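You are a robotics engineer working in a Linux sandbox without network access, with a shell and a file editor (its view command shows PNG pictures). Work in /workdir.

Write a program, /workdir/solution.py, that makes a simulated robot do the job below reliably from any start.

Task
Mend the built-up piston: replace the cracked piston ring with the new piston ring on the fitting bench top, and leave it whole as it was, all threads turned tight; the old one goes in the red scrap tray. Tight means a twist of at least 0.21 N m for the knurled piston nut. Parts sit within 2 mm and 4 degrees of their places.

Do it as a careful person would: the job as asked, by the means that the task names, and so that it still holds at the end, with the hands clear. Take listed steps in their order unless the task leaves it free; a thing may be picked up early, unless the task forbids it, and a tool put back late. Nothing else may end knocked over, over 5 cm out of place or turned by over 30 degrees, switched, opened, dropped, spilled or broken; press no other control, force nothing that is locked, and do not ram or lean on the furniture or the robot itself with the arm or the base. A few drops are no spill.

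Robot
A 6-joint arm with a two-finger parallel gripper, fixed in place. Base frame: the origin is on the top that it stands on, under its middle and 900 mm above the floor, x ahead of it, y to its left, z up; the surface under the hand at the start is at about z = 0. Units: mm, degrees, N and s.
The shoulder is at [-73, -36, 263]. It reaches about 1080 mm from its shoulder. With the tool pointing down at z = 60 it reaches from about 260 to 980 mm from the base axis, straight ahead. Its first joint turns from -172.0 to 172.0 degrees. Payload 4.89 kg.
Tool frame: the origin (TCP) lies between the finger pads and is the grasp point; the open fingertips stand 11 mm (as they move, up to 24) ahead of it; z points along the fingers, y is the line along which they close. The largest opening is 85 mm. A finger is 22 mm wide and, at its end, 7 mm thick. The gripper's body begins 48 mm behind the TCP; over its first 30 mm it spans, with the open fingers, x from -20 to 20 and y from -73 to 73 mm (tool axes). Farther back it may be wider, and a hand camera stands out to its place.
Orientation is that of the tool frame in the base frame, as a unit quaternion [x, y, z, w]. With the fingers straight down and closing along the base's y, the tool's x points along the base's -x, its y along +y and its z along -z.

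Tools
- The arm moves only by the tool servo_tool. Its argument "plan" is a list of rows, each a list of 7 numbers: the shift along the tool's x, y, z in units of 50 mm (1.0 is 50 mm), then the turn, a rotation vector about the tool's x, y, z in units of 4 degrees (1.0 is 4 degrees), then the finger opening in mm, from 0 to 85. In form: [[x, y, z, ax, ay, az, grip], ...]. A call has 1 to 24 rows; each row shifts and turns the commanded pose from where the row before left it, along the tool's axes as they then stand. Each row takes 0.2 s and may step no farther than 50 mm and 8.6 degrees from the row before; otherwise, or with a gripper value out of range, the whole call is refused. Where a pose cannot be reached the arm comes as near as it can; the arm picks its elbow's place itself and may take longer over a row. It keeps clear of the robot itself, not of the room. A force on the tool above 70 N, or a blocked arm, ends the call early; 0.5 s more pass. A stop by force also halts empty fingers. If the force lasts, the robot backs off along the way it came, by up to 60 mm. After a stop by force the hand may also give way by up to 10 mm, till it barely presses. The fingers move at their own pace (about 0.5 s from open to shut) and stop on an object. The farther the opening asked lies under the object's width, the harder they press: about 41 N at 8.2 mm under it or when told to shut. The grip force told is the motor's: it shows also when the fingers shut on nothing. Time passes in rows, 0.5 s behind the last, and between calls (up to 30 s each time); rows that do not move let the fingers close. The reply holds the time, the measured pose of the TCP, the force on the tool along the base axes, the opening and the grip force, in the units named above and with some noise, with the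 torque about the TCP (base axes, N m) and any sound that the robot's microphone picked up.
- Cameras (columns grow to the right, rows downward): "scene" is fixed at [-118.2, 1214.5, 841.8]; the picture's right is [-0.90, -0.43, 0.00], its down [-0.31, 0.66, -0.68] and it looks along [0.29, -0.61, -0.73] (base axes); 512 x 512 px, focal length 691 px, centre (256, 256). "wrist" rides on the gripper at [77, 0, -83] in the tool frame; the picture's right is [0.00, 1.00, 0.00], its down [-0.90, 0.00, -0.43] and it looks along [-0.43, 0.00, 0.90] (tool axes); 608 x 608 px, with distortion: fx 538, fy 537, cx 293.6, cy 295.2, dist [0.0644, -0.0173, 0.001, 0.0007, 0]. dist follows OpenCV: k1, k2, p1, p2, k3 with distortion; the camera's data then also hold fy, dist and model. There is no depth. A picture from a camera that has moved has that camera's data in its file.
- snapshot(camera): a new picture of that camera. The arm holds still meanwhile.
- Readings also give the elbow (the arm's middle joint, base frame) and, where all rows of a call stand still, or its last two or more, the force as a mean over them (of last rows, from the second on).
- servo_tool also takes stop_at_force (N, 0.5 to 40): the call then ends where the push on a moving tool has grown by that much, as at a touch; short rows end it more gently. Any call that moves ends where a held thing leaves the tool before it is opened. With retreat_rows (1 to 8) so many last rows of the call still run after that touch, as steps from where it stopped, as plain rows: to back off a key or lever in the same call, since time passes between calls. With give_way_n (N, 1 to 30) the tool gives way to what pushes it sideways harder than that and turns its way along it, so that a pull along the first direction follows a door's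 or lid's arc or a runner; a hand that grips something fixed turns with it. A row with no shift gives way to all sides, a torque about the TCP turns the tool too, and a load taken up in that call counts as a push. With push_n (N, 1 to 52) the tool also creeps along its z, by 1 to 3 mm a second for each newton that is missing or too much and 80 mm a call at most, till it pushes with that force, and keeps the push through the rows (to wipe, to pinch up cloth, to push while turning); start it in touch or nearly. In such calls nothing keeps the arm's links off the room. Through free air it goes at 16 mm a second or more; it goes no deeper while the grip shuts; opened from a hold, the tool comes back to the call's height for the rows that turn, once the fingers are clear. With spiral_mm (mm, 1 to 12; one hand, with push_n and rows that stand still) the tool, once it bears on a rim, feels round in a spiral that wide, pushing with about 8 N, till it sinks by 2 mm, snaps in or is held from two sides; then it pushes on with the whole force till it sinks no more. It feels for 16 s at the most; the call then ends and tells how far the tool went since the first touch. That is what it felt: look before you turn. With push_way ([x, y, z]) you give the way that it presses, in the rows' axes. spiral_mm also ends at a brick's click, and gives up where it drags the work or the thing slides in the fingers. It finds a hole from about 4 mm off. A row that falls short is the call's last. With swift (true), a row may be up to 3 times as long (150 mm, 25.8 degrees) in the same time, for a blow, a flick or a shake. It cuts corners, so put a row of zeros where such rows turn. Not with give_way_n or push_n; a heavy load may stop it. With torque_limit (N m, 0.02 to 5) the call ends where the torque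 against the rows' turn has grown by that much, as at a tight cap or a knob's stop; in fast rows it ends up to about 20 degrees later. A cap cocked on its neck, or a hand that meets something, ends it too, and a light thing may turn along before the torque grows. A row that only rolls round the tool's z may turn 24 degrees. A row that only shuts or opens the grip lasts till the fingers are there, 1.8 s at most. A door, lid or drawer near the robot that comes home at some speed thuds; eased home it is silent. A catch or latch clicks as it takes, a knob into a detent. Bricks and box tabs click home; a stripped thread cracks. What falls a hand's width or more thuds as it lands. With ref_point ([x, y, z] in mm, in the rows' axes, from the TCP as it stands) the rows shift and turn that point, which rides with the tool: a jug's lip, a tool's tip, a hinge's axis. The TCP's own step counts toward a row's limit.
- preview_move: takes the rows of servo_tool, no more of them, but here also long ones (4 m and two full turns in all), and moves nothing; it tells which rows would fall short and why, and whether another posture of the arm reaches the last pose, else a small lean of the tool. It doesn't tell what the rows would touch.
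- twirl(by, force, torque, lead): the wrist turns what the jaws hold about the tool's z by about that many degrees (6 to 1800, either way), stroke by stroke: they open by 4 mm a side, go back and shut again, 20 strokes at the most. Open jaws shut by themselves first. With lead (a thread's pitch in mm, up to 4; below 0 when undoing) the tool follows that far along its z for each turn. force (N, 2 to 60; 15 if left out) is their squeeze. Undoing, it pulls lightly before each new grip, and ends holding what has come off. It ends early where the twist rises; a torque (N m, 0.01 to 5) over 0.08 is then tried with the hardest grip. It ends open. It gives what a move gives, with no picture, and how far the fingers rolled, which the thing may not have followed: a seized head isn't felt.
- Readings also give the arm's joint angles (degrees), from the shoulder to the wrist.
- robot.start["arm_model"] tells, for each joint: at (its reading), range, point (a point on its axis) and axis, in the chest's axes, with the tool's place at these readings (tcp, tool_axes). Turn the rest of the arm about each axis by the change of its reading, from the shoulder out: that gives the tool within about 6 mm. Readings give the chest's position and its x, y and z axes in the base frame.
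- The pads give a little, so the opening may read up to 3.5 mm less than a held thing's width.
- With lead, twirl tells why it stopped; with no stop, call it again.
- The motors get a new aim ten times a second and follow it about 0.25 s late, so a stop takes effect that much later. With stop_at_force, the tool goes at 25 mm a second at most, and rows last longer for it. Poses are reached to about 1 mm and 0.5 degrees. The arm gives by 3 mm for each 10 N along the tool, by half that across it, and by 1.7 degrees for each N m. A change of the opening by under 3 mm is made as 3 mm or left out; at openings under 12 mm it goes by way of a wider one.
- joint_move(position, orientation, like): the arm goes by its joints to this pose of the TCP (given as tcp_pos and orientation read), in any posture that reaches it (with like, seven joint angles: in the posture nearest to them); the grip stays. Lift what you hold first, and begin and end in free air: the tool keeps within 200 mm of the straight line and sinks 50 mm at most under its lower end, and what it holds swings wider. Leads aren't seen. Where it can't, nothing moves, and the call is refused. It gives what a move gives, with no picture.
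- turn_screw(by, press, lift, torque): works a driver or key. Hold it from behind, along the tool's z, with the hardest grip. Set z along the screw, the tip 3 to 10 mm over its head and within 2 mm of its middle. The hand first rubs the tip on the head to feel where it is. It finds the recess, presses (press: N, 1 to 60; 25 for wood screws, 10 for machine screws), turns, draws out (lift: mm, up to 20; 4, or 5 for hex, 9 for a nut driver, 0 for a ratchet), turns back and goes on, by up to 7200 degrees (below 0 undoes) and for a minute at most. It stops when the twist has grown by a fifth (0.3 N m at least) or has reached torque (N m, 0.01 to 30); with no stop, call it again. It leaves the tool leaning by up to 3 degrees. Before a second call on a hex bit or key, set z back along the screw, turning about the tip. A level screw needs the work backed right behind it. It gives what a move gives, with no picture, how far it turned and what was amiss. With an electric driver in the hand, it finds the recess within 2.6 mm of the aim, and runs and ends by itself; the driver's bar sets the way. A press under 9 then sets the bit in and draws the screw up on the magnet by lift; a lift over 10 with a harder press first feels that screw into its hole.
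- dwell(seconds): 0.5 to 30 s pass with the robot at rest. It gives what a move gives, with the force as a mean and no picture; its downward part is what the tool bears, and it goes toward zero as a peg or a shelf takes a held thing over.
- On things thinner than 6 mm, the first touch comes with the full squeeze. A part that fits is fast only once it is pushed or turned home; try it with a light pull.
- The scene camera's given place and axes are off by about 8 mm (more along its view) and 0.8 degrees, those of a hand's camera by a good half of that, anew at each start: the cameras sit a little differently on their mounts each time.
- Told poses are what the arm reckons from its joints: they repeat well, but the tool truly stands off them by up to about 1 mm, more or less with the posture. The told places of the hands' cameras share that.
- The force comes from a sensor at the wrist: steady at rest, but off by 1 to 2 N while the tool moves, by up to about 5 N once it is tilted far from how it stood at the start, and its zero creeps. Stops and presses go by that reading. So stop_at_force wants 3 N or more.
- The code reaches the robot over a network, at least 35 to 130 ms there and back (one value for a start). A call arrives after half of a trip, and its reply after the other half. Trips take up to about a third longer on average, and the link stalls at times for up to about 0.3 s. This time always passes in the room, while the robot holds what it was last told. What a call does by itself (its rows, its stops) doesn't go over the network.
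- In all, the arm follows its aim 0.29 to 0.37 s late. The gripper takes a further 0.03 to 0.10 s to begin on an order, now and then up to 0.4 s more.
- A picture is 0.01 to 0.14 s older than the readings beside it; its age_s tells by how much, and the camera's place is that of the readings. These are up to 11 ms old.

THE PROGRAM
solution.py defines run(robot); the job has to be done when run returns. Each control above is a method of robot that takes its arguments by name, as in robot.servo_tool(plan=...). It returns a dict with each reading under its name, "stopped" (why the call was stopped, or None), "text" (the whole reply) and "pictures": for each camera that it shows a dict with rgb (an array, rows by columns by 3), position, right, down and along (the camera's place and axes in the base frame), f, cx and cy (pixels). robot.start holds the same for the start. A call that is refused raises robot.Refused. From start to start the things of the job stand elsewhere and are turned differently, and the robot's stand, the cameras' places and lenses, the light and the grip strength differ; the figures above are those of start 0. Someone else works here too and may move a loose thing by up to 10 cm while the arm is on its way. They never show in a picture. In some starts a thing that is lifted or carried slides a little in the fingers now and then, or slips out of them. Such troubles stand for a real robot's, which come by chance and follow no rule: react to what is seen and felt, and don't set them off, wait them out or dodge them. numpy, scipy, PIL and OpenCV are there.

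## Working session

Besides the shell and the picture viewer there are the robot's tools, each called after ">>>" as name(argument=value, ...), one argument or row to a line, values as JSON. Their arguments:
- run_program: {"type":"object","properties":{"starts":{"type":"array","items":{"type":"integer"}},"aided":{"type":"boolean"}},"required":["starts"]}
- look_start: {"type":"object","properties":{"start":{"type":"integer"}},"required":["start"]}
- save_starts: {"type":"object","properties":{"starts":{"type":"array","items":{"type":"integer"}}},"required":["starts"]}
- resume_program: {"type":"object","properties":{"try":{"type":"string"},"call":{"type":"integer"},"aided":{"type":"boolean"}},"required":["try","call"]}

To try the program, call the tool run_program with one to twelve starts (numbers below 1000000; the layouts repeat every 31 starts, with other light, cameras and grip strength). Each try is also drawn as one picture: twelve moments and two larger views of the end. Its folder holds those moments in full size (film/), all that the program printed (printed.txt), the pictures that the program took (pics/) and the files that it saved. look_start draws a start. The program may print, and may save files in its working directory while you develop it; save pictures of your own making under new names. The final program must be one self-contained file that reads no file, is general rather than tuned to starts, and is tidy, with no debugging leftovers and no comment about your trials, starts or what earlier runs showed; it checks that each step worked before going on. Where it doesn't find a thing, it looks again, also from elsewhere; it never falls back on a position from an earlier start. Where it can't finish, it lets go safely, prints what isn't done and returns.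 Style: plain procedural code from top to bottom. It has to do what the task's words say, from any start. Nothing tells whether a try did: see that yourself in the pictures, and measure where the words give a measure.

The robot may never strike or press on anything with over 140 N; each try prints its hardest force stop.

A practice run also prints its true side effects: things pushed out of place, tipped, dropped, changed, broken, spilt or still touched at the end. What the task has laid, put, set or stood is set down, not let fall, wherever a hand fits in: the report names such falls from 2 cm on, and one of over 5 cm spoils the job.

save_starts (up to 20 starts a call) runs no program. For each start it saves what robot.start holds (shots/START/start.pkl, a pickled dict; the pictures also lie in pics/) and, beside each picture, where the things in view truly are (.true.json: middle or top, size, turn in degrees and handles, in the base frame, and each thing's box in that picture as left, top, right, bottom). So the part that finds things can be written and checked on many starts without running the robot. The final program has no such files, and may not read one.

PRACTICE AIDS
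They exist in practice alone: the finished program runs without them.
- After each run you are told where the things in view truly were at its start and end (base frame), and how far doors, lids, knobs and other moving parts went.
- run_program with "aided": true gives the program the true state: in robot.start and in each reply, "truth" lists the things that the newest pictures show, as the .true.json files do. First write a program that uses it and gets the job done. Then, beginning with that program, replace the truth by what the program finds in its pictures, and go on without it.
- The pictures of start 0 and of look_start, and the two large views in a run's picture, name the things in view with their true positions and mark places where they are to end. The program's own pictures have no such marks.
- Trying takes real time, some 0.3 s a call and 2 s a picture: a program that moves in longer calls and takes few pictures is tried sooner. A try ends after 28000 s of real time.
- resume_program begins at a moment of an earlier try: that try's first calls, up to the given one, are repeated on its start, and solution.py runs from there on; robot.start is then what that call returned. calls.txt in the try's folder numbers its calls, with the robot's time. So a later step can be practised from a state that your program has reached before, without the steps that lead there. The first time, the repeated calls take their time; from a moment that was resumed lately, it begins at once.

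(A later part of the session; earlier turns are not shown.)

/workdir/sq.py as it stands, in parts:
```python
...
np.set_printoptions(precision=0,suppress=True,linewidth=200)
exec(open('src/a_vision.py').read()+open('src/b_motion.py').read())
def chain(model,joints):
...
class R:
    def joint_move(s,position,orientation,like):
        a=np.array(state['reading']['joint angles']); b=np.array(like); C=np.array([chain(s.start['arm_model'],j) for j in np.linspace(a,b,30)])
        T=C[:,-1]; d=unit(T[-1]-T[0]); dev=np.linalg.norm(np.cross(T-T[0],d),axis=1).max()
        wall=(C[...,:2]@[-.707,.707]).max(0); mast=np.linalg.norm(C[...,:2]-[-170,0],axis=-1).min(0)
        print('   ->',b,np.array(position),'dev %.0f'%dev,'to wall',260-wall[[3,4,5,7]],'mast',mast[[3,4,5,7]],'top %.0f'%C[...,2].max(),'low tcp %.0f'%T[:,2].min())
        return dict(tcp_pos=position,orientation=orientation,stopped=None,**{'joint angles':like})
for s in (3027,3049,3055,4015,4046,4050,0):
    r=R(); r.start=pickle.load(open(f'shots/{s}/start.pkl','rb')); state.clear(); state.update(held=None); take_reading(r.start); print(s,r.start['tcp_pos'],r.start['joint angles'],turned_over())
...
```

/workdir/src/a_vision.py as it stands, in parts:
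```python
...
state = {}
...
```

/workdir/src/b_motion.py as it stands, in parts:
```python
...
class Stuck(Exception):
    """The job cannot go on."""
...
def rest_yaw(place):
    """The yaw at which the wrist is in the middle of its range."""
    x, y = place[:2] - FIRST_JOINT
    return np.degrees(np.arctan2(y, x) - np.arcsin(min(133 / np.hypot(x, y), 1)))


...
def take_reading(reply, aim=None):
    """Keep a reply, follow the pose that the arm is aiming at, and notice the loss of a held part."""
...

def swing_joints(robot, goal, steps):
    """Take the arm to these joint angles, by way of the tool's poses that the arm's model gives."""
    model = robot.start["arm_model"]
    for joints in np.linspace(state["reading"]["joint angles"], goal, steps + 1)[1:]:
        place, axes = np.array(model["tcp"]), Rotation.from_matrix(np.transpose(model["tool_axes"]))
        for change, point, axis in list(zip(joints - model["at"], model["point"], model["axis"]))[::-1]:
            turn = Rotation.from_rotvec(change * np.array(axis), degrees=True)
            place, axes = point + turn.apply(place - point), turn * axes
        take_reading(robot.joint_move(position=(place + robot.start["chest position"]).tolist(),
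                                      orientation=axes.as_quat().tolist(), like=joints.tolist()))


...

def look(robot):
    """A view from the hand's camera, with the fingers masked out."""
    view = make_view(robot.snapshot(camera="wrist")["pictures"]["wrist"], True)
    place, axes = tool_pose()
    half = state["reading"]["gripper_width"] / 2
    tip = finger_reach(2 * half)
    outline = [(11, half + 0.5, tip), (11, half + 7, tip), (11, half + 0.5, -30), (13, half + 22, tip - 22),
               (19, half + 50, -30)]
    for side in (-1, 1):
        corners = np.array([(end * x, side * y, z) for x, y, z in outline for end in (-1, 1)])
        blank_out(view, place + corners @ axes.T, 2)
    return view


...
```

```bash
cd /workdir && python3 - <<'EOF'
p='src/b_motion.py'
s=open(p).read()
old=s[s.index('def swing_joints('):s.index('def look(robot):')]
new='''def swing_joints(robot, goal):
    """Take the arm to these joint angles in short steps, by way of the tool's poses that the arm's model gives."""
    model, start = robot.start["arm_model"], np.array(state["reading"]["joint angles"])
    for joints in np.linspace(start, goal, int(abs(goal - start).max() / 30) + 2)[1:]:
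        place, axes = np.array(model["tcp"]), Rotation.from_matrix(np.transpose(model["tool_axes"]))
        for change, point, axis in list(zip(joints - model["at"], model["point"], model["axis"]))[::-1]:
            turn = Rotation.from_rotvec(change * np.array(axis), degrees=True)
            place, axes = point + turn.apply(place - point), turn * axes
        if take_reading(robot.joint_move(position=(place + robot.start["chest position"]).tolist(),
                                         orientation=axes.as_quat().tolist(), like=joints.tolist())):
            raise Stuck("the arm was stopped while changing its posture")


def turned_over():
    """Whether the wrist, and whether the shoulder, is the other way round than the work needs."""
    joints = state["reading"]["joint angles"]
    return joints[5] < 0, abs(joints[0] - rest_yaw(state["aim"])) > 30


def square_up(robot):
    """Bring the arm into its working posture; wrist and shoulder each cross their dead point in one small step."""
    base, shoulder, _, elbow, bend, _, roll = state["reading"]["joint angles"]
    wrist_over, shoulder_over = turned_over()
    if wrist_over:
        for side in (-13, 13):
            swing_joints(robot, [base, shoulder, 0, elbow, (bend + shoulder + elbow) / 2, side, roll / 2])
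        swing_joints(robot, [base, shoulder, 0, elbow, shoulder + elbow, 90, 0])
    if shoulder_over:
        for lift in (-35, -20):
            swing_joints(robot, [base, lift, 0, 40, lift + 40, 90, 0])
        swing_joints(robot, [(base + 270) % 360 - 180, -15, 0, 45, 30, 90, 0])
    if any(turned_over()):
        raise Stuck("the arm could not take up its working posture")


'''
s=s.replace(old,new)
open(p,'w').write(s)
EOF
sed -i 's/(3027,3049,3055,4015,4046,4050,0)/(3049,4046,4050)/' sq.py; python3 sq.py
```

```text
3049 [533.4, 172.4, 409.1] [4.5, 27.4, 0.0, 61.1, 268.4, -90.1, -175.3] (True, np.False_)
   -> [   4.   27.    0.   61.  238.  -64. -146.] [430. 270. 512.] dev 15 to wall [424. 679. 582. 375.] mast [425. 817. 825. 659.] top 651 low tcp 409
   -> [   4.   27.    0.   61.  208.  -39. -117.] [438. 355. 662.] dev 17 to wall [424. 679. 582. 321.] mast [425. 817. 825. 658.] top 706 low tcp 512
   -> [  4.  27.   0.  61. 178. -13. -88.] [561. 412. 751.] dev 18 to wall [424. 679. 582. 321.] mast [425. 817. 825. 705.] top 751 low tcp 662
   -> [  4.  27.   0.  61. 178.  13. -88.] [669. 420. 751.] dev 6 to wall [424. 679. 582. 367.] mast [425. 817. 825. 840.] top 751 low tcp 751
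   -> [  4.  27.   0.  61. 148.  39. -58.] [799. 384. 662.] dev 18 to wall [424. 679. 582. 438.] mast [425. 817. 825. 940.] top 751 low tcp 662
   -> [  4.  27.   0.  61. 118.  64. -29.] [820. 301. 512.] dev 17 to wall [424. 679. 582. 556.] mast [ 425.  817.  825. 1036.] top 706 low tcp 512
   -> [ 4. 27.  0. 61. 88. 90.  0.] [733. 189. 409.] dev 15 to wall [424. 679. 582. 629.] mast [425. 817. 825. 924.] top 651 low tcp 409
   aim [733. 189. 409.   4.   0.  -0.   1.]
4046 [386.6, 275.3, 400.8] [-121.8, -90.5, 0.0, 78.5, -11.9, 89.9, -121.8] (False, np.True_)
   -> [-122.  -79.    0.   71.   -9.   90.  -97.] [371. 250. 487.] dev 2 to wall [212. 194. 317. 341.] mast [576. 631. 682. 597.] top 729 low tcp 401
   -> [-122.  -68.    0.   63.   -5.   90.  -73.] [346. 211. 569.] dev 2 to wall [214. 201. 324. 347.] mast [554. 588. 642. 559.] top 811 low tcp 487
   -> [-122.  -57.    0.   55.   -2.   90.  -49.] [314. 159. 643.] dev 2 to wall [219. 211. 335. 358.] mast [519. 531. 591. 511.] top 885 low tcp 569
   -> [-122.  -46.    0.   48.    2.   90.  -24.] [275.  96. 708.] dev 2 to wall [228. 225. 349. 372.] mast [473. 463. 531. 457.] top 950 low tcp 643
   -> [-122.  -35.    0.   40.    5.   90.    0.] [230.  24. 760.] dev 2 to wall [239. 242. 365. 388.] mast [417. 388. 467. 402.] top 1002 low tcp 708
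   -> [-122.  -20.    0.   40.   20.   90.    0.] [ 125. -145.  789.] dev 7 to wall [254. 261. 385. 408.] mast [335. 242. 355. 331.] top 1031 low tcp 760
   -> [-92. -18.   0.  42.  23.  90.   0.] [ 188. -125.  784.] dev 3 to wall [216. 307. 415. 453.] mast [276. 235. 355. 331.] top 1031 low tcp 784
   -> [-62. -17.   0.  43.  27.  90.   0.] [249. -71. 779.] dev 4 to wall [188. 322. 393. 483.] mast [210. 237. 364. 381.] top 1026 low tcp 778
   -> [-32. -15.   0.  45.  30.  90.   0.] [287.  17. 771.] dev 6 to wall [186. 356. 356. 453.] mast [154. 266. 374. 427.] top 1020 low tcp 771
   aim [287.  17. 771. -32.  -0.  -0.   1.]
4050 [389.7, 8.5, 409.4] [-154.5, -90.4, 0.0, 93.9, 3.4, 90.0, -154.6] (False, np.True_)
   -> [-154.  -81.    0.   85.    4.   90. -129.] [384.   6. 477.] dev 1 to wall [449. 441. 560. 527.] mast [636. 611. 645. 554.] top 719 low tcp 409
   -> [-154.  -72.    0.   76.    4.   90. -103.] [368.  -2. 544.] dev 1 to wall [444. 435. 554. 521.] mast [621. 594. 629. 538.] top 786 low tcp 477
   -> [-154.  -63.    0.   67.    4.   90.  -77.] [342. -14. 607.] dev 1 to wall [435. 425. 545. 512.] mast [595. 566. 603. 512.] top 849 low tcp 544
   -> [-154.  -53.    0.   58.    4.   90.  -52.] [308. -30. 665.] dev 1 to wall [423. 413. 532. 499.] mast [559. 529. 568. 479.] top 907 low tcp 607
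   -> [-154.  -44.    0.   49.    5.   90.  -26.] [266. -50. 716.] dev 1 to wall [408. 397. 517. 483.] mast [515. 483. 526. 439.] top 958 low tcp 665
   -> [-154.  -35.    0.   40.    5.   90.    0.] [217. -74. 760.] dev 1 to wall [390. 379. 499. 465.] mast [464. 430. 478. 394.] top 1002 low tcp 716
   -> [-154.  -20.    0.   40.   20.   90.    0.] [  38. -159.  789.] dev 7 to wall [358. 313. 432. 399.] mast [368. 243. 320. 262.] top 1031 low tcp 760
   -> [-132.  -19.    0.   41.   22.   90.    0.] [  84. -174.  786.] dev 2 to wall [302. 309. 432. 399.] mast [341. 227. 320. 262.] top 1031 low tcp 786
   -> [-110.  -18.    0.   42.   25.   90.    0.] [ 140. -175.  782.] dev 2 to wall [254. 310. 437. 442.] mast [303. 224. 336. 308.] top 1028 low tcp 782
   -> [-87. -16.   0.  44.  28.  90.   0.] [ 202. -155.  777.] dev 3 to wall [219. 325. 438. 483.] mast [260. 227. 353. 356.] top 1024 low tcp 777
   -> [-64. -15.   0.  45.  30.  90.   0.] [ 261. -110.  771.] dev 3 to wall [201. 353. 428. 512.] mast [215. 248. 371. 403.] top 1019 low tcp 771
   aim [ 261. -110.  771.  -64.    0.   -0.    1.]
```

```bash
cd /workdir && cat build.sh && wc -l src/*.py solution.py && cat src/b_motion.py
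```

```text
#!/bin/sh
cd /workdir
if [ "$1" = final ]; then cat src/a_vision.py src/b_motion.py > solution.py
elif [ "$1" = fault ]; then cat src/a_vision.py src/b_motion.py src/c_debug.py src/d_fault.py > solution.py; echo "$2" >> solution.py
else cat src/a_vision.py src/b_motion.py src/c_debug.py > solution.py; fi
python3 -m py_compile solution.py && wc -l solution.py
   379 src/a_vision.py
   868 src/b_motion.py
    73 src/c_debug.py
    37 src/d_fault.py
    26 src/e_drop.py
  1262 solution.py
  2645 total


# ---------------------------------------------------------------- moving the hand

class Slipped(Exception):
    """The held part has left the fingers."""


class Stuck(Exception):
    """The job cannot go on."""


def finger_reach(opening):
    """How far the fingertips stand ahead of the TCP."""
    return np.sqrt(57.5 ** 2 - (opening / 2 - 5.5) ** 2) - 32.8


def tilt_of(normal):
    return np.degrees(np.arccos(np.clip(normal[2], -1, 1)))


def hand_axes(yaw, normal=UP):
    """Tool axes with the fingers pointing against the normal and the camera looking towards yaw."""
    side = unit(np.cross(normal, at(heading(yaw), 0)))
    return np.stack([np.cross(normal, side), side, -normal], -1)


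def leaning(yaw, lean):
    """The normal of a hand that leans about the line along which it closes; a lean above zero lifts the camera."""
    upward, forward = heading(lean)
    return at(forward * heading(yaw), upward)


def rest_yaw(place):
    """The yaw at which the wrist is in the middle of its range."""
    x, y = place[:2] - FIRST_JOINT
    return np.degrees(np.arctan2(y, x) - np.arcsin(min(133 / np.hypot(x, y), 1)))


def reach_left(place, normal):
    """How much farther the arm could stretch, or its wrist sink, with the hand in this pose."""
    wrist = place + 242 * normal
    outward = heading(rest_yaw(wrist))
    tip_out, tip_up = unit(np.array([normal[:2] @ outward, normal[2]]))
    distance, height = (wrist[:2] - FIRST_JOINT) @ outward - 100 * tip_up, wrist[2] + 100 * tip_out
    return min(817 - np.hypot(distance, height - 263), height - 135)


def tool_pose():
    reading = state["reading"]
    return np.array(reading["tcp_pos"], float), Rotation.from_quat(reading["orientation"]).as_matrix()


def measured_pose():
    """The hand's pose in one array: place, yaw and normal."""
    place, axes = tool_pose()
    joints = state["reading"]["joint angles"]
    rough = joints[0] - joints[-1]
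    yaw = rough + (np.degrees(np.arctan2(-axes[0, 1], axes[1, 1])) - rough + 180) % 360 - 180
    return np.array([*place, yaw, *-axes[:, 2]])


def take_reading(reply, aim=None):
    """Keep a reply, follow the pose that the arm is aiming at, and notice the loss of a held part."""
    state["reading"] = reply
    pose = measured_pose()
    if aim is None or reply["stopped"] or np.linalg.norm(pose[:3] - aim[:3]) > 2.5:
        aim = pose
    state["aim"] = aim + 0.3 * (pose - aim)
    name = state["held"]
    if name and ("left the tool" in (reply["stopped"] or "") or not grips(name)):
        state["where"][name], state["held"] = held_pose()[0], None
        raise Slipped(name)
    return reply["stopped"]


def grips(name):
    reading = state["reading"]
    return abs(reading["gripper_width"] - PARTS[name]["width"]) < 3.5 and reading["gripper_force"] > 3


def held_pose():
    """Place and normal of the held part; its hold is its offset from the TCP, and the lean that makes it level."""
    place, axes = tool_pose()
    offset, lean = state["hold"]
    return place + axes @ offset, axes[:, [2, 0]] @ (heading(lean) * [-1, 1])


def sag():
    """How much lower the held part hangs for sitting askew in the fingers."""
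    return PARTS[state["held"]]["width"] / 2 * abs(heading(state["hold"][1])[1]) if state["held"] else 0


def steps_between(poses):
    """The shift and the turn from each pose of the hand to the next, in the tool's axes."""
    axes = Rotation.from_matrix([hand_axes(pose[3], unit(pose[4:])) for pose in poses])
    return axes[:-1].inv().apply(np.diff(poses[:, :3], axis=0)), (axes[:-1].inv() * axes[1:]).as_rotvec(degrees=True)


def move(robot, place, yaw, normal=UP, pace=35.0, turn=8.0, **options):
    """Go straight to a pose, by `pace` and `turn` a row; tells whether nothing stopped the hand."""
    goal = np.array([*place, yaw, *normal])
    while True:
        way = goal - state["aim"]
        swing = 50 * np.linalg.norm(steps_between(np.linspace(state["aim"], goal, 51))[1], axis=1).max()
        count = int(max(np.linalg.norm(way[:3]) / pace, swing / turn)) + 1
        poses = state["aim"] + np.arange(min(count, 24) + 1)[:, None] / count * way
        shifts, turns = steps_between(poses)
        plan = np.column_stack([shifts / 50, turns / 4, np.full(len(shifts), state["opening"])]).tolist()
        if take_reading(robot.servo_tool(plan=plan, **options), poses[-1]):
            return False
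        if count <= 24:
            return True
        if np.linalg.norm(state["aim"][:3] - poses[-1][:3]) > 20:
            return False


def set_fingers(robot, opening):
    state["opening"] = float(np.clip(opening, 0, 85))
    take_reading(robot.servo_tool(plan=[[0, 0, 0, 0, 0, 0, state["opening"]]] * 2), state["aim"])


def rise(robot, z=TRAVEL):
    """Draw the hand up to this height, along its fingers unless they lean far."""
    aim, z = state["aim"], z + sag()
    if aim[2] < z - 5:
        normal = unit(aim[4:])
        way = normal if tilt_of(normal) < 42 else UP
        move(robot, aim[:3] + (z - aim[2]) / way[2] * way, aim[3], normal, pace=20)


def go_over(robot, xy, z=TRAVEL, yaw=None, wary=False):
    """Travel above the work to a place, leaning outward as far as the reach needs, and warily far from the piston."""
    rise(robot, min(z, TRAVEL))
    wary = wary or ("axis" in state and np.linalg.norm(xy[:2] - state["axis"]) > 270)
    options = dict(stop_at_force=7) if wary else {}
    place, outward = at(xy, z + sag()), at(heading(rest_yaw(xy)), 0)
    normal = next((normal for normal in unit(UP - np.arange(0, 0.8, 0.02)[:, None] * outward)
                   if reach_left(place, normal) > 25), None)
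    if normal is None:
        return False
    return move(robot, place, rest_yaw(xy) if yaw is None else yaw, normal, **options)


def swing_joints(robot, goal):
    """Take the arm to these joint angles in short steps, by way of the tool's poses that the arm's model gives."""
    model, start = robot.start["arm_model"], np.array(state["reading"]["joint angles"])
    for joints in np.linspace(start, goal, int(abs(goal - start).max() / 30) + 2)[1:]:
        place, axes = np.array(model["tcp"]), Rotation.from_matrix(np.transpose(model["tool_axes"]))
        for change, point, axis in list(zip(joints - model["at"], model["point"], model["axis"]))[::-1]:
            turn = Rotation.from_rotvec(change * np.array(axis), degrees=True)
            place, axes = point + turn.apply(place - point), turn * axes
        if take_reading(robot.joint_move(position=(place + robot.start["chest position"]).tolist(),
                                         orientation=axes.as_quat().tolist(), like=joints.tolist())):
            raise Stuck("the arm was stopped while changing its posture")


def turned_over():
    """Whether the wrist, and whether the shoulder, is the other way round than the work needs."""
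    joints = state["reading"]["joint angles"]
    return joints[5] < 0, abs(joints[0] - rest_yaw(state["aim"])) > 30


def square_up(robot):
    """Bring the arm into its working posture; wrist and shoulder each cross their dead point in one small step."""
    base, shoulder, _, elbow, bend, _, roll = state["reading"]["joint angles"]
    wrist_over, shoulder_over = turned_over()
    if wrist_over:
        for side in (-13, 13):
            swing_joints(robot, [base, shoulder, 0, elbow, (bend + shoulder + elbow) / 2, side, roll / 2])
        swing_joints(robot, [base, shoulder, 0, elbow, shoulder + elbow, 90, 0])
    if shoulder_over:
        for lift in (-35, -20):
            swing_joints(robot, [base, lift, 0, 40, lift + 40, 90, 0])
        swing_joints(robot, [(base + 270) % 360 - 180, -15, 0, 45, 30, 90, 0])
    if any(turned_over()):
        raise Stuck("the arm could not take up its working posture")


def look(robot):
    """A view from the hand's camera, with the fingers masked out."""
    view = make_view(robot.snapshot(camera="wrist")["pictures"]["wrist"], True)
    place, axes = tool_pose()
    half = state["reading"]["gripper_width"] / 2
    tip = finger_reach(2 * half)
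    outline = [(11, half + 0.5, tip), (11, half + 7, tip), (11, half + 0.5, -30), (13, half + 22, tip - 22),
               (19, half + 50, -30)]
    for side in (-1, 1):
        corners = np.array([(end * x, side * y, z) for x, y, z in outline for end in (-1, 1)])
        blank_out(view, place + corners @ axes.T, 2)
    return view


def past_held_part(view):
    """The view with the held part masked out too."""
    view = dict(view, clear=view["clear"].copy())
    if state["held"]:
        part = PARTS[state["held"]]
        blank_out(view, np.concatenate([circle(*held_pose(), part["width"] / 2, height, 24)[0]
                                        for height in (0, part["height"])]), 8)
    return view


# ---------------------------------------------------------------- the survey

def calibrate(views, axis):
    """Fit the mount of the hand's camera, and the piston's axis, to views of the whole piston."""
    leeway = np.array([4, 4, 4, 0.5, 0.5, 0.5])

    def misfit(guess, weigh):
        state["mount"] = guess[:6]
        return np.concatenate([weigh(edge_misfit(view, WHOLE_PISTON, at(guess[6:], 0), UP, view["edges"]))
                               for view in views] + [1.5 * guess[:6] / leeway])

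    guess = np.concatenate([state["mount"], axis])
    for weigh, reach in ((np.asarray, 2.5), (robust, 2.0), (robust, 1.6)):
        guess = least_squares(misfit, guess, args=(weigh,)).x
        state["mount"] = guess[:6]
        for view in views:
            place, _ = fit_pose([view], WHOLE_PISTON, at(guess[6:], 0), UP, (2, 2, 2, 0.01), (reach + 1.5, reach))
            view["edges"] = edge_points(view, WHOLE_PISTON, place, UP, reach)
    return guess[6:]


def sight_piston(robot, guess, reach):
    """A view from the hand, and the whole piston's place in it, or None."""
    view = look(robot)
    for score, place in find_level(view, WHOLE_PISTON, guess, 0, reach)[:2]:
        score, place, _ = search_pose([view], WHOLE_PISTON, place, UP, np.diag([3, 3, 6, 0, 0, 0])[:3])
        if score > 0.45:
            view["edges"] = edge_points(view, WHOLE_PISTON, place, UP, 2.5)
            return view, place[:2]
    return view, None


def find_piston(robot):
    """Bring the hand over the piston, keep its camera's white balance, and return the piston's rough place."""
    start = state["aim"]
    scene = robot.start["pictures"]["scene"]
    for bearing in (0, -20, 20, -40, 40):
        lookout = FIRST_JOINT + 580 * heading(rest_yaw(start) + 13 + bearing)
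        for guess in piston_guesses(make_view(scene, False)) + [lookout]:
            if go_over(robot, guess, OVERVIEW, state["aim"][3], wary=guess is lookout):
                go_over(robot, guess, OVERVIEW, wary=guess is lookout)
            view, place = sight_piston(robot, guess, 160)
            if place is not None:
                state["gains"] = view["gains"]
                return place
        scene = robot.snapshot(camera="scene")["pictures"]["scene"]
    raise Stuck("the piston was not found")


def measure_piston(robot):
    """Measure the piston from all round; returns the views taken from high up."""
    axis = find_piston(robot)
    rest, views, overviews = rest_yaw(axis), [], []
    for aside, z, roll in ((0, OVERVIEW, 0), (0, OVERVIEW, -120), (0, 190, -120), (0, 190, 120), (0, OVERVIEW, 120),
                           (60, 190, 0), (-60, 190, 0), (0, TRAVEL, 0), (0, 135, 0)):
        go_over(robot, axis + aside * heading(rest + 90), z, rest + roll)
        view, place = sight_piston(robot, axis, 16)
        if z == OVERVIEW:
            overviews.append(view)
        if place is not None:
            views.append(view)
            axis = calibrate(views, place if len(views) == 1 else axis)
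    if len(views) < 6:
        raise Stuck("the piston could not be measured")
    state["axis"] = axis
    steel = circle(at(axis, 0), UP, *WHOLE_PISTON["face"], 24)[0]
    state["grey"] = tints(np.median([sample(view["rgb"], project(view, steel)) for view in views], (0, 1)))[:2]
    state["where"] = {name: at(axis, part["seat"]) for name, part in PARTS.items() if name != "new ring"}
    return overviews


def survey(robot):
    """Measure the piston, map the bench, and make out the new ring and the tray."""
    overviews = measure_piston(robot)
    axis = state["axis"]
    trays = [find_tray(view, axis, 340) for view in overviews]
    _, middle, angle = max(trays, key=lambda tray: tray[0])
    state["tray"] = middle, angle
    grid = level_grid(axis, 0, 400, 4.0)
    bare = np.any([bench_cover(view, grid)[1] for view in overviews], 0)
    state["clutter"] = grid[~bare & (beyond_tray(grid) > 20)][:, :2]
    rings = [ring for view in overviews for ring in find_level(view, RING, axis, 0, 300)]
    state["where"]["new ring"] = max(rings, key=lambda ring: ring[0])[1]
    locate(robot, "new ring")
    locate_tray(robot)


def beyond_tray(places):
    """How far places lie outside the tray's rim; below zero they are inside it."""
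    middle, angle = state["tray"]
    return (np.abs((places[..., :2] - middle) @ heading(np.array([angle, angle + 90])).T) - TRAY_HALF).max(-1)


def lookouts(robot, place):
    """Yield views from above, each with the middle of what it shows: of this place, then of all round the piston."""
    rest = rest_yaw(state["axis"])
    if go_over(robot, place[:2] - 50 * heading(rest_yaw(place)), 260):
        yield past_held_part(look(robot)), place[:2]
    for roll in (0, -80, -155, 80, 155):
        go_over(robot, state["axis"], OVERVIEW, rest + roll)
        yield past_held_part(look(robot)), state["axis"] + 170 * heading(rest + roll)


def locate_tray(robot):
    def confirm(guess):
        for _ in range(3):
            if not go_over(robot, guess, 185):
                return False
            fit, middle, angle = find_tray(past_held_part(look(robot)), guess, 130)
            if fit > 0.5 and np.linalg.norm(middle - guess) < 30:
                state["tray"] = middle, angle
                return True
            if fit < 0.2:
                return False
            guess = middle
        return False

    if confirm(state["tray"][0]):
        return
    for view, centre in lookouts(robot, state["tray"][0]):
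        fit, middle, _ = find_tray(view, centre, 220)
        if fit > 0.3 and confirm(middle):
            return
    raise Stuck("the scrap tray was not found")


# ---------------------------------------------------------------- finding a part
< truncated lines 345-533 >
... 2 * normal + (4 - finger_reach(part["width"])) * ahead
    if normal[2] < 0:
        place, normal = place + part["height"] * normal, -normal
    # Fingers that meet the part at a slant take it with their lower corners.
    slant = sideways @ normal
    shift = np.clip(36 * slant, -9, 9)
    tip = place + (part["margin"] + (11 - abs(shift)) * abs(slant)) * normal + shift * sideways
    return tip - finger_reach(part["width"]) * ahead


def reach_for(robot, name, place, normal):
    """Bring the open fingers round a part; tells whether they got there without a touch."""
    part, tilt = PARTS[name], tilt_of(normal)
    downhill = np.degrees(np.arctan2(normal[1], normal[0]))
    turn_over = tilt > 90 and beyond_tray(place) > 0
    ways = [(downhill, tilt), (downhill + 180, -tilt)] if 5 < tilt < 175 else all_round(place, -180 * turn_over)
    yaw, lean = best_approach(name, place + part["height"] / 2 * normal, ways, -CAMERA_DOWN)
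    hand = leaning(yaw, lean)
    tcp = grasp_point(part, place, normal, hand_axes(yaw, hand))
    state["opening"] = part["width"] + 15
    rise(robot)
    move(robot, tcp + (max(TRAVEL, tcp[2] + 20) - tcp[2]) / hand[2] * hand, yaw, hand)
    if not on_piston(place):
        move(robot, tcp + 30 * hand, yaw, hand, pace=20)
    move(robot, tcp + 4 * hand, yaw, hand, pace=5, stop_at_force=6)
    if not state["reading"]["stopped"] and move(robot, tcp, yaw, hand, pace=2, stop_at_force=6):
        return True
    keep_clear_of(place[:2] + (part["width"] / 2 + 11) * heading(yaw + np.array([-90, 90])))
    return False


def pick_up(robot, name, place, normal):
    """Take a part and lift it clear; tells whether it is in the hand."""
    part = PARTS[name]
    if not reach_for(robot, name, place, normal):
        return False
    if name == "nut" and on_piston(place) and np.linalg.norm(place[:2] - state["axis"]) < 4:
        if not unscrew(robot):
            return False
    else:
        if not grip_gently(robot, name):
            set_fingers(robot, part["width"] + 15)
            return False
        tcp, axes = tool_pose()
        note_hold(name, place - (place - tcp) @ axes[:, 1] * axes[:, 1], normal)
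    aim = state["aim"]
    clear = STUD_TOP + 8 - held_pose()[0][2] + depth_of(part, held_pose()[1]) if on_piston(place) else 10
    if not move(robot, aim[:3] + max(clear, 5) * UP, aim[3], unit(aim[4:]), pace=5, stop_at_force=18):
        let_go(robot)
        return False
    rise(robot)
    return True


def carry(robot, place, yaw, lean=None, **options):
    """Move so that the held part comes to this place, and is level there unless the hand's lean is given."""
    offset, levelling = state["hold"]
    hand = leaning(yaw, levelling if lean is None else lean)
    return move(robot, place - hand_axes(yaw, hand) @ offset, yaw, hand, **options)


def set_down(robot, spot):
    """Lower the held part, as level as can be, until it is borne, and let go; returns its pose, or None if kept."""
    name, levelling = state["held"], state["hold"][1]
    can_be_righted = CAMERA_DOWN - 92 < levelling < CAMERA_UP + 92
    suited = levelling if can_be_righted else levelling - 180 * np.sign(levelling)
    yaw, lean = best_approach(name, spot + 5 * UP, all_round(spot, suited), CAMERA_UP)
    normal = leaning(yaw, lean - levelling)
    place = spot + depth_of(PARTS[name], normal) * UP - depth_of(PARTS[name], UP) * normal
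    go_over(robot, place, yaw=yaw)
    carry(robot, place + 32 * UP, yaw, lean, pace=20)
    for depth, pace in ((-6, 5), (4, 2), (12, 2)):
        if not carry(robot, place - depth * UP, yaw, lean, pace=pace, stop_at_force=4):
            break
    # With a leaning hand it is a corner of the fingers that meets the bench first.
    down = state["reading"]["stopped"] and held_pose()[0][2] < place[2] + 4.5 + 0.17 * abs(lean)
    pose = held_pose() if down else None
    if pose:
        state["where"][name] = at(pose[0], 0)
        let_go(robot, 10)
    rise(robot)
    return pose


def free_spot(name):
    """A place on the bare bench near the piston with room round it."""
    spots = level_grid(state["axis"], 0, 250, 6.0).reshape(-1, 3)
    room = obstacles(name).query(spots[:, :2])[0]
    distance = np.linalg.norm(spots[:, :2] - state["axis"], axis=1)
    stretch = np.linalg.norm(spots[:, :2] - FIRST_JOINT, axis=1)
    usable = (room > 45) & (distance > 135) & (stretch > 350) & (stretch < 860) & (beyond_tray(spots) > 0)
    if not usable.any():
        raise Stuck(f"there is no room on the bench for the {name}")
    return spots[usable][(np.minimum(room, 85) - 0.3 * distance)[usable].argmax()]


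def put_on_bench(robot):
    """Lay the held part on a free spot; one that was upside down comes to stand on its rim first, and is taken anew."""
    name = state["held"]
    for _ in range(7):
        spot = free_spot(name)
        go_over(robot, spot)
        view = past_held_part(measure_hold(robot)[0])
        grid = level_grid(spot, 0, 100, 4.0)
        seen, bare = bench_cover(view, grid)
        taken = (seen & ~bare)[np.linalg.norm(grid - spot, axis=-1) < 45].mean() > 0.1
        taken |= any(score > 0.5 for score, _ in find_level(view, RING, spot, 0, 70))
        pose = None if taken else set_down(robot, spot)
        if not pose:
            keep_clear_of(circle(spot, UP, 25, 0, 12)[0][:, :2])
        elif tilt_of(pose[1]) < 75 or not pick_up(robot, name, *pose):
            return
    raise Stuck(f"the {name} could not be set down")


def put_in_tray(robot):
    for _ in range(3):
        locate_tray(robot)
        measure_hold(robot)
        if set_down(robot, at(state["tray"][0], TRAY_FLOOR)):
            return
    raise Stuck("the cracked ring could not be set down in the tray")


def slide_down(robot, xy, yaw, entry, seat):
    """Lower the held part from above the entry, easing it sideways where it catches; returns the height reached."""
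    for count, shift in enumerate([(0, 0), *(0.7 * heading(yaw + np.array([180, 0, 90, 270])))]):
        if count:
            carry(robot, at(xy + shift, held_pose()[0][2] + 2), yaw, pace=1)
        carry(robot, at(xy + shift, seat - 4), yaw, pace=2, stop_at_force=5)
        height = held_pose()[0][2]
        if not seat + 1.5 < height < entry - 2.5:
            break
    return height


def resting_height(name):
    """Where a part comes to rest when it is lowered over the stud."""
    return THREAD_START if name == "nut" else PARTS[name]["seat"]


def put_on_piston(robot):
    """Lower the held part over the stud and hub; one that sits badly in the hand goes back to the bench.

    So does a nut that sinks past the start of the thread: it is upside down, and is turned over there.
    """
    name, axis = state["held"], state["axis"]
    seat, entry = resting_height(name), STUD_TOP if name in ("nut", "follower") else HUB_TOP
    yaw = rest_yaw(axis)
    for shift in [(0, 0), (0, 0), *heading(yaw + np.array([180, 0, 90, 270]))]:
        go_over(robot, axis)
        if not measure_hold(robot)[1] or abs(state["hold"][1]) > 8:
            break
        xy = axis + shift
        if not carry(robot, at(xy, entry + 3), yaw, pace=4, stop_at_force=5):
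            continue
        height = slide_down(robot, xy + 0.7 * (xy - held_pose()[0][:2]), yaw, entry, seat)
        if name == "nut" and height < seat - 3.2:
            carry(robot, at(xy, entry + 5), yaw, pace=2)
            note_hold(name, held_pose()[0] + PARTS[name]["height"] * UP, -UP)
            break
        if height < max(seat + 2, entry - 10):
            state["where"][name] = at(axis, seat)
            let_go(robot)
            return
    put_on_bench(robot)


def bring(robot, name, arrived, put):
    """Take a part from wherever it is and put it, until it is seen to have arrived.

    A part that merely fell into its place is taken up again and set down.
    """
    sure, laid = True, True
    for _ in range(10):
        place, normal = locate(robot, name, sure)
        if laid and arrived(robot, name, place, normal):
            return
        sure, laid = False, False
        try:
            if pick_up(robot, name, place, normal):
                put(robot)
                sure, laid = tilt_of(normal) < 5, True
        except Slipped:
            print(f"The {name} slipped out of the fingers; looking for it.")
        if state["opening"] < PARTS[name]["width"]:
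            set_fingers(robot, PARTS[name]["width"] + 15)
        rise(robot)
        state["opening"] = 85.0
    raise Stuck(f"the {name} could not be brought to its place")


def lies_on_bench(robot, name, place, normal):
    return place[2] < 3 and tilt_of(normal) < 4 and beyond_tray(place) > 0


def lies_in_tray(robot, name, place, normal):
    if place[2] > TRAY_FLOOR + 4:
        return False
    locate_tray(robot)
    return beyond_tray(place) < -20


def is_seated(robot, name, place, normal):
    return (np.linalg.norm(place[:2] - state["axis"]) < 1.9 and tilt_of(normal) < 3.5
            and -2.5 < place[2] - resting_height(name) < 1.8)


# ---------------------------------------------------------------- the nut

def meet_nut(robot):
    """Look how high the nut stands on the stud and put the open fingers round it; returns that height."""
    nut, axis, yaw = PARTS["nut"], state["axis"], state["aim"][3]
    score, place, _ = level_on_piston(look(robot), "nut")
    if score < 0.4:
        return None
    state["opening"] = nut["width"] + 14
    tcp = at(axis, place[2] + nut["margin"] + finger_reach(nut["width"]))
    return place[2] if move(robot, tcp, yaw, pace=3, stop_at_force=6) else None


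def nut_lifts(robot, force):
    """Pull lightly at the gripped nut; tells whether it came up, and eases the pull where it did not."""
    aim = state["aim"]
    if move(robot, aim[:3] + (2.5 + 0.4 * force) * UP, aim[3], unit(aim[4:]), pace=1, stop_at_force=force):
        return True
    move(robot, aim[:3], aim[3], unit(aim[4:]), pace=1, stop_at_force=force)
    return False


def unscrew(robot):
    """Turn the nut off the stud; tells whether it is in the hand."""
    nut = PARTS["nut"]
    for _ in range(10):
        height = meet_nut(robot)
        if height is None:
            return False
        off = False
        if height > THREAD_START - 1.2:
            set_fingers(robot, nut["width"] - 12)
            off = nut_lifts(robot, 10)
        if not off:
            by = np.clip((THREAD_START + 1 - height) / PITCH * 360, 360, 900)
            off = "come off" in (take_reading(robot.twirl(by=-float(by), force=25, lead=-PITCH, torque=1.0)) or "")
        if off and grips("nut") and grip_gently(robot, "nut"):
            note_hold("nut", tool_pose()[0] - (nut["margin"] + finger_reach(nut["width"])) * UP, UP)
            return True
        set_fingers(robot, nut["width"] + 14)
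    raise Stuck("the nut does not come off")


def turn_wrist(robot, by, turn, **options):
    """Roll the hand clockwise as seen from above; tells whether nothing stopped it."""
    aim = state["aim"]
    return move(robot, aim[:3], aim[3] - by, unit(aim[4:]), turn=turn, **options)


def start_thread(robot):
    """Turn the loose nut under a light push; tells whether it then holds against a light pull."""
    set_fingers(robot, PARTS["nut"]["width"] + 14)
    turn_wrist(robot, state["aim"][3] - rest_yaw(state["axis"]) - 150, 8)
    if meet_nut(robot) is None:
        return False
    set_fingers(robot, PARTS["nut"]["width"] - 12)
    plan = [[0, 0, 0, 0, 0, 2.5, state["opening"]]] * 10
    for _ in range(3):
        if take_reading(robot.servo_tool(plan=plan, push_n=4, torque_limit=0.2)):
            break
    aim = state["aim"]
    holds = not nut_lifts(robot, 5)
    if not holds:
        move(robot, aim[:3], aim[3], unit(aim[4:]), pace=1, stop_at_force=4)
    set_fingers(robot, PARTS["nut"]["width"] + 14)
    return holds


def tighten(robot):
    """Give the nut a slow turn with the hardest grip; returns the twist that it bore."""
    turn_wrist(robot, state["aim"][3] - rest_yaw(state["axis"]) - 60, 8)
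    if meet_nut(robot) is None:
        return 0.0
    slack = np.mean([robot.dwell(seconds=0.5)["wrist_torque"][2] for _ in range(3)])
    set_fingers(robot, 0)
    twists = [0.0] * 3
    while np.mean(twists[-3:]) < TIGHT and len(twists) < 55:
        turn_wrist(robot, 2 if twists[-1] > 0.12 else 3, 1.5)
        twists.append(state["reading"]["wrist_torque"][2] - slack)
    set_fingers(robot, PARTS["nut"]["width"] + 14)
    return np.mean(twists[-3:])


def screw_on(robot):
    """Fit the nut, run it down the stud and tighten it; returns the twist that it bore."""
    nut = PARTS["nut"]
    for _ in range(3):
        bring(robot, "nut", is_seated, put_on_piston)
        if not reach_for(robot, "nut", at(state["axis"], state["where"]["nut"][2]), UP):
            continue
        for _ in range(10):
            height = meet_nut(robot)
            if height is None:
                break
            if height > THREAD_START - 3 and not start_thread(robot):
                continue
            down = height < nut["seat"] + 0.5 or take_reading(robot.twirl(by=1800, force=20, lead=PITCH))
            set_fingers(robot, nut["width"] + 14)
            twist = tighten(robot) if down else 0.0
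            if twist >= TIGHT and (meet_nut(robot) or np.inf) < nut["seat"] + 2:
                return twist
    raise Stuck("the nut could not be tightened on its seat")


# ---------------------------------------------------------------- the job

def withdraw(robot):
    """Set down what is still held, and take the open hand up and away from the work."""
    try:
        if state["held"]:
            put_on_bench(robot)
    except (Slipped, Stuck, robot.Refused):
        if state["held"]:
            state["held"], aim = None, state["aim"]
            move(robot, at(aim, 15), aim[3], unit(aim[4:]), pace=5, stop_at_force=4)
    let_go(robot)
    rise(robot, 250)


def run(robot):
    state.clear()
    state.update(mount=np.zeros(6), grey=(0.01, 0.005), held=None, opening=85.0)
    take_reading(robot.start)
    taken_off, fitted = ("nut", "follower", "sound ring", "spacer"), ("new ring", "spacer", "sound ring", "follower")
    to_do = [*(f"take off the {name}" for name in taken_off), "scrap the cracked ring",
             *(f"fit the {name}" for name in fitted), "fit and tighten the nut"]
    try:
        square_up(robot)
        survey(robot)
        for name in taken_off:
            bring(robot, name, lies_on_bench, put_on_bench)
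            to_do.remove(f"take off the {name}")
        bring(robot, "cracked ring", lies_in_tray, put_in_tray)
        to_do.remove("scrap the cracked ring")
        for name in fitted:
            bring(robot, name, is_seated, put_on_piston)
            to_do.remove(f"fit the {name}")
        twist = screw_on(robot)
        print(f"The piston is mended; its nut bore a twist of {twist:.2f} N m.")
    except (Stuck, robot.Refused) as trouble:
        print(f"Stopped: {trouble}. Not done: {'; '.join(to_do)}.")
    withdraw(robot)
```

```bash
cd /workdir && sed -n 340,540p src/b_motion.py
```

```text
def level_on_piston(view, name):
    """The part's likeliest pose round the hub or stud, as (likeness, place, normal)."""
    part = PARTS[name]
    lift = 5.0 if name == "nut" else 0.5
    return search_pose([view], part, at(state["axis"], part["seat"] + lift - 0.5), UP,
                       np.diag([0.8, 0.8, lift, 0, 0, 0])[:3], 0.5)


def level_on_bench(view, name, guess):
    """The part's likeliest pose flat on the bench or in the tray, as (likeness, place, normal)."""
    floor = TRAY_FLOOR if beyond_tray(guess) < 0 else 0
    things = [thing for thing in find_level(view, PARTS[name], guess, floor, 25) if not is_another(name, thing[1])]
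    return (*things[0], UP) if things else (0.0, guess, UP)


def askew_poses(views, name, guess):
    """Yield the likeliest pose for each way in which a fallen part may hang on the piston or lie near a place."""
    part, high, random, count = PARTS[name], on_piston(guess), np.random.default_rng(0), 8000
    half, floor = part["height"] / 2, part["seat"] - 2 if high else 0
    if name == "nut":
        guess = yellowest(views[0], state["axis"] if high else guess, floor, 32)
    hanging = high and name != "nut"
    for shape, least_tilt, most_tilt in [(part, 0, 50)] + ([] if hanging else OVERTURNED.get(name, [])):
        downhill, tilt = heading(random.uniform(0, 360, count)), heading(random.uniform(least_tilt, most_tilt, count))
        normals = np.column_stack([downhill * tilt[:, 1:], tilt[:, 0]])
        if hanging:
            xy = state["axis"] + downhill * random.uniform(0, 22, (count, 1))
            z = half + random.uniform(floor, max(floor + 20, HUB_TOP + 6), count)
        else:
            xy = guess[:2] + random.normal(0, 5, (count, 2))
            z = floor + depth_of(part, normals) + np.maximum(random.uniform(-12, 10, count), 0)
        places = np.column_stack([xy, z]) - half * normals
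        pose = search_pose(views, shape, places, normals, np.diag([10] * 3 + [0.4] * 3), 0.6)
        if pose[1][2] > floor - 2:
            yield pose


def examine(robot, name, guess, thorough):
    """Look at a place from close by, from three sides if the part may lie askew; its pose if it is there, else None."""
    part, high = PARTS[name], on_piston(guess)
    xy = state["axis"] if high else guess[:2]
    away = np.degrees(np.arctan2(*(state["axis"] - xy)[::-1]))
    near = not high and np.linalg.norm(state["axis"] - xy) < 100
    roll = np.clip((away - rest_yaw(xy) + 180) % 360 - 180, -120, 120) if near else 0
    views = []
    for turn in (0, -50, 50) if thorough else (0,):
        if not go_over(robot, xy, TRAVEL + 15 * high, rest_yaw(xy) + roll + turn):
            return None
        views.append(look(robot))
    score, place, normal = level_on_piston(views[0], name) if high else level_on_bench(views[0], name, guess)
    if thorough:
        score = likeness(views, part, place, normal, least_seen=0.5)
        for pose in askew_poses(views, name, guess):
            if pose[0] > score + 0.06:
                score, place, normal = pose
    return (place, normal) if score > 0.48 and not is_another(name, place) else None


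def guesses_for(robot, name, sure):
    """Yield places where a part may be, each with whether it may lie askew there."""
    last = state["where"][name]
    if on_piston(last) or last[2] < 30:
        yield last, not sure
    tried = []
    for count, (view, centre) in enumerate(lookouts(robot, last)):
        things = find_level(view, PARTS[name], centre, 0, 200)
        if name == "nut":
            things.append((0.4, yellowest(view, centre, 0, 200)))
        if count == 0 and np.linalg.norm(last[:2] - state["axis"]) < 90:
            things.append((0.5, at(state["axis"], HUB_TOP)))
        things = [(score, place) for score, place in things
                  if score > 0.25 and not is_another(name, place) and np.linalg.norm(place[:2] - state["axis"]) < 400]
        for _, place in sorted(things, key=lambda thing: -thing[0])[:3]:
            if all(np.linalg.norm(place - other) > 8 for other in tried):
                tried.append(place)
                yield place, True


def locate(robot, name, sure=True):
    """Find a part, beginning where it was last, and return its place and normal."""
    for guess, thorough in guesses_for(robot, name, sure):
        pose = examine(robot, name, guess, thorough)
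        if pose:
            state["where"][name] = pose[0]
            return pose
    raise Stuck(f"the {name} was not found")


# ---------------------------------------------------------------- handling parts

def keep_clear_of(points):
    state["clutter"] = np.concatenate([state["clutter"], points])


def obstacles(name):
    """Points on the bench from which the fingers and this part have to keep away."""
    grid = level_grid(state["tray"][0], 0, 90, 3.0)
    points = [state["clutter"], grid[abs(beyond_tray(grid) + 1) < 2][:, :2]]
    points += [circle(place, UP, PARTS[other]["width"] / 2, 0, 36)[0][:, :2]
               for other, place in state["where"].items() if other != name and not on_piston(place)]
    return cKDTree(np.concatenate(points))


def best_approach(name, middle, ways, most_lean):
    """The yaw and lean that leave the most room round a part; ways are yaws, each with the lean that would suit."""
    half, tree = PARTS[name]["width"] / 2, obstacles(name)
    piston = np.concatenate([circle(at(state["axis"], 0), UP, radius, z, 24)[0]
                             for radius, z in ((31, 50), (31, 68), (31, 86), (31, 104), (14, STUD_TOP))])
    nearby = tree.data[tree.query_ball_point(middle[:2], 180)[::3]]
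    things = np.concatenate([piston, np.insert(nearby, 2, TRAY_RIM, 1)])
    tips = np.array([(x, side * (half + 11), 0) for x in (-9, 0, 9) for side in (-1, 1)])
    options = []
    for yaw, suited in ways:
        roll = (yaw - rest_yaw(middle) + 180) % 360 - 180
        for lean in np.unique(np.clip([suited, *range(-40, 60, 4)], CAMERA_DOWN, most_lean)):
            hand = leaning(yaw, lean)
            axes, tcp = hand_axes(yaw, hand), middle + 18 * hand
            local, fingertips = (things - tcp) @ axes, (middle + tips @ axes.T)[:, :2]
            if on_piston(middle):
                body, fingers = 15, np.linalg.norm(fingertips - state["axis"], axis=1).min() - 8
            else:
                body = min(np.linalg.norm(local - np.clip(local, *box), axis=1).min() for box in HAND_BOXES)
                body = min(body, np.linalg.norm(local[:len(piston), :2], axis=1).min() - half + 4)
                fingers = tree.query(fingertips)[0].min()
            room = (100 * min(body, 3) + 6 * min(body, 12) + 0.3 * min(body, 30)
                    + 4 * min(fingers, 9) + 0.6 * min(fingers, 22) + 3 * min(reach_left(tcp + 30 * UP, hand), 25))
            left_over = lean - suited
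            strain = (abs(left_over) + 3 * abs(left_over - np.clip(left_over, CAMERA_DOWN, CAMERA_UP))
                      + 0.05 * abs(roll) + 20 * max(abs(roll) - 160, 0))
            options.append((room - strain, rest_yaw(middle) + roll, lean))
    return max(options)[1:]


def all_round(place, lean):
    return [(rest_yaw(place) + roll, lean) for roll in range(-160, 161, 8)]


def measure_hold(robot):
    """See how the part sits in the fingers; returns the view, and whether the part was made out."""
    view, axes, part = look(robot), tool_pose()[1], PARTS[state["held"]]
    expected, normal = held_pose()
    spans = np.zeros((4, 6))
    spans[:3, :3], spans[3, 3:] = (axes * [7, 1.5, 5]).T, 0.35 * np.cross(normal, axes[:, 1])
    score, place, normal = search_pose([view], part, expected, normal, spans)
    if score < 0.45:
        return view, False
    if abs(place[2] - expected[2]) < 1.8:
        # One picture tells distance poorly, so a part that has not plainly slid keeps the height at which it was taken.
        sight = place - camera_of(view)[0]
        place = place + sight * (expected[2] - place[2]) / sight[2]
        place, normal = fit_pose([view], part, place, normal, (2, 2, 0.01, 4))
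    note_hold(state["held"], place, normal)
    return view, True


def note_hold(name, place, normal):
    tcp, axes = tool_pose()
    lean = np.degrees(np.arctan2(normal @ axes[:, 0], -normal @ axes[:, 2]))
    state["held"], state["hold"] = name, (axes.T @ (place - tcp), lean if abs(lean) > 1.2 else 0.0)


def grip_gently(robot, name):
    """Close on a part just hard enough to carry it, so that it is not flung if it slips; tells whether it is held."""
    set_fingers(robot, PARTS[name]["width"] - 4)
    if state["reading"]["gripper_force"] < 10:
        set_fingers(robot, PARTS[name]["width"] - 7.2)
    return grips(name)


def let_go(robot, room=12):
    state["held"] = None
    set_fingers(robot, state["reading"]["gripper_width"] + room)


def grasp_point(part, place, normal, axes):
    """Where the TCP has to be for a hand with these axes to take a part across its widest place."""
    sideways, ahead = axes[:, 0], axes[:, 2]
    if 55 < tilt_of(normal) < 125:
        return place + part["height"] / 2 * normal + (4 - finger_reach(part["width"])) * ahead
    if normal[2] < 0:
        place, normal = place + part["height"] * normal, -normal
    # Fingers that meet the part at a slant take it with their lower corners.
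    slant = sideways @ normal
    shift = np.clip(36 * slant, -9, 9)
    tip = place + (part["margin"] + (11 - abs(shift)) * abs(slant)) * normal + shift * sideways
    return tip - finger_reach(part["width"]) * ahead


def reach_for(robot, name, place, normal):
    """Bring the open fingers round a part; tells whether they got there without a touch."""
    part, tilt = PARTS[name], tilt_of(normal)
    downhill = np.degrees(np.arctan2(normal[1], normal[0]))
    turn_over = tilt > 90 and beyond_tray(place) > 0
    ways = [(downhill, tilt), (downhill + 180, -tilt)] if 5 < tilt < 175 else all_round(place, -180 * turn_over)
    yaw, lean = best_approach(name, place + part["height"] / 2 * normal, ways, -CAMERA_DOWN)
    hand = leaning(yaw, lean)
    tcp = grasp_point(part, place, normal, hand_axes(yaw, hand))
    state["opening"] = part["width"] + 15
    rise(robot)
    move(robot, tcp + (max(TRAVEL, tcp[2] + 20) - tcp[2]) / hand[2] * hand, yaw, hand)
```

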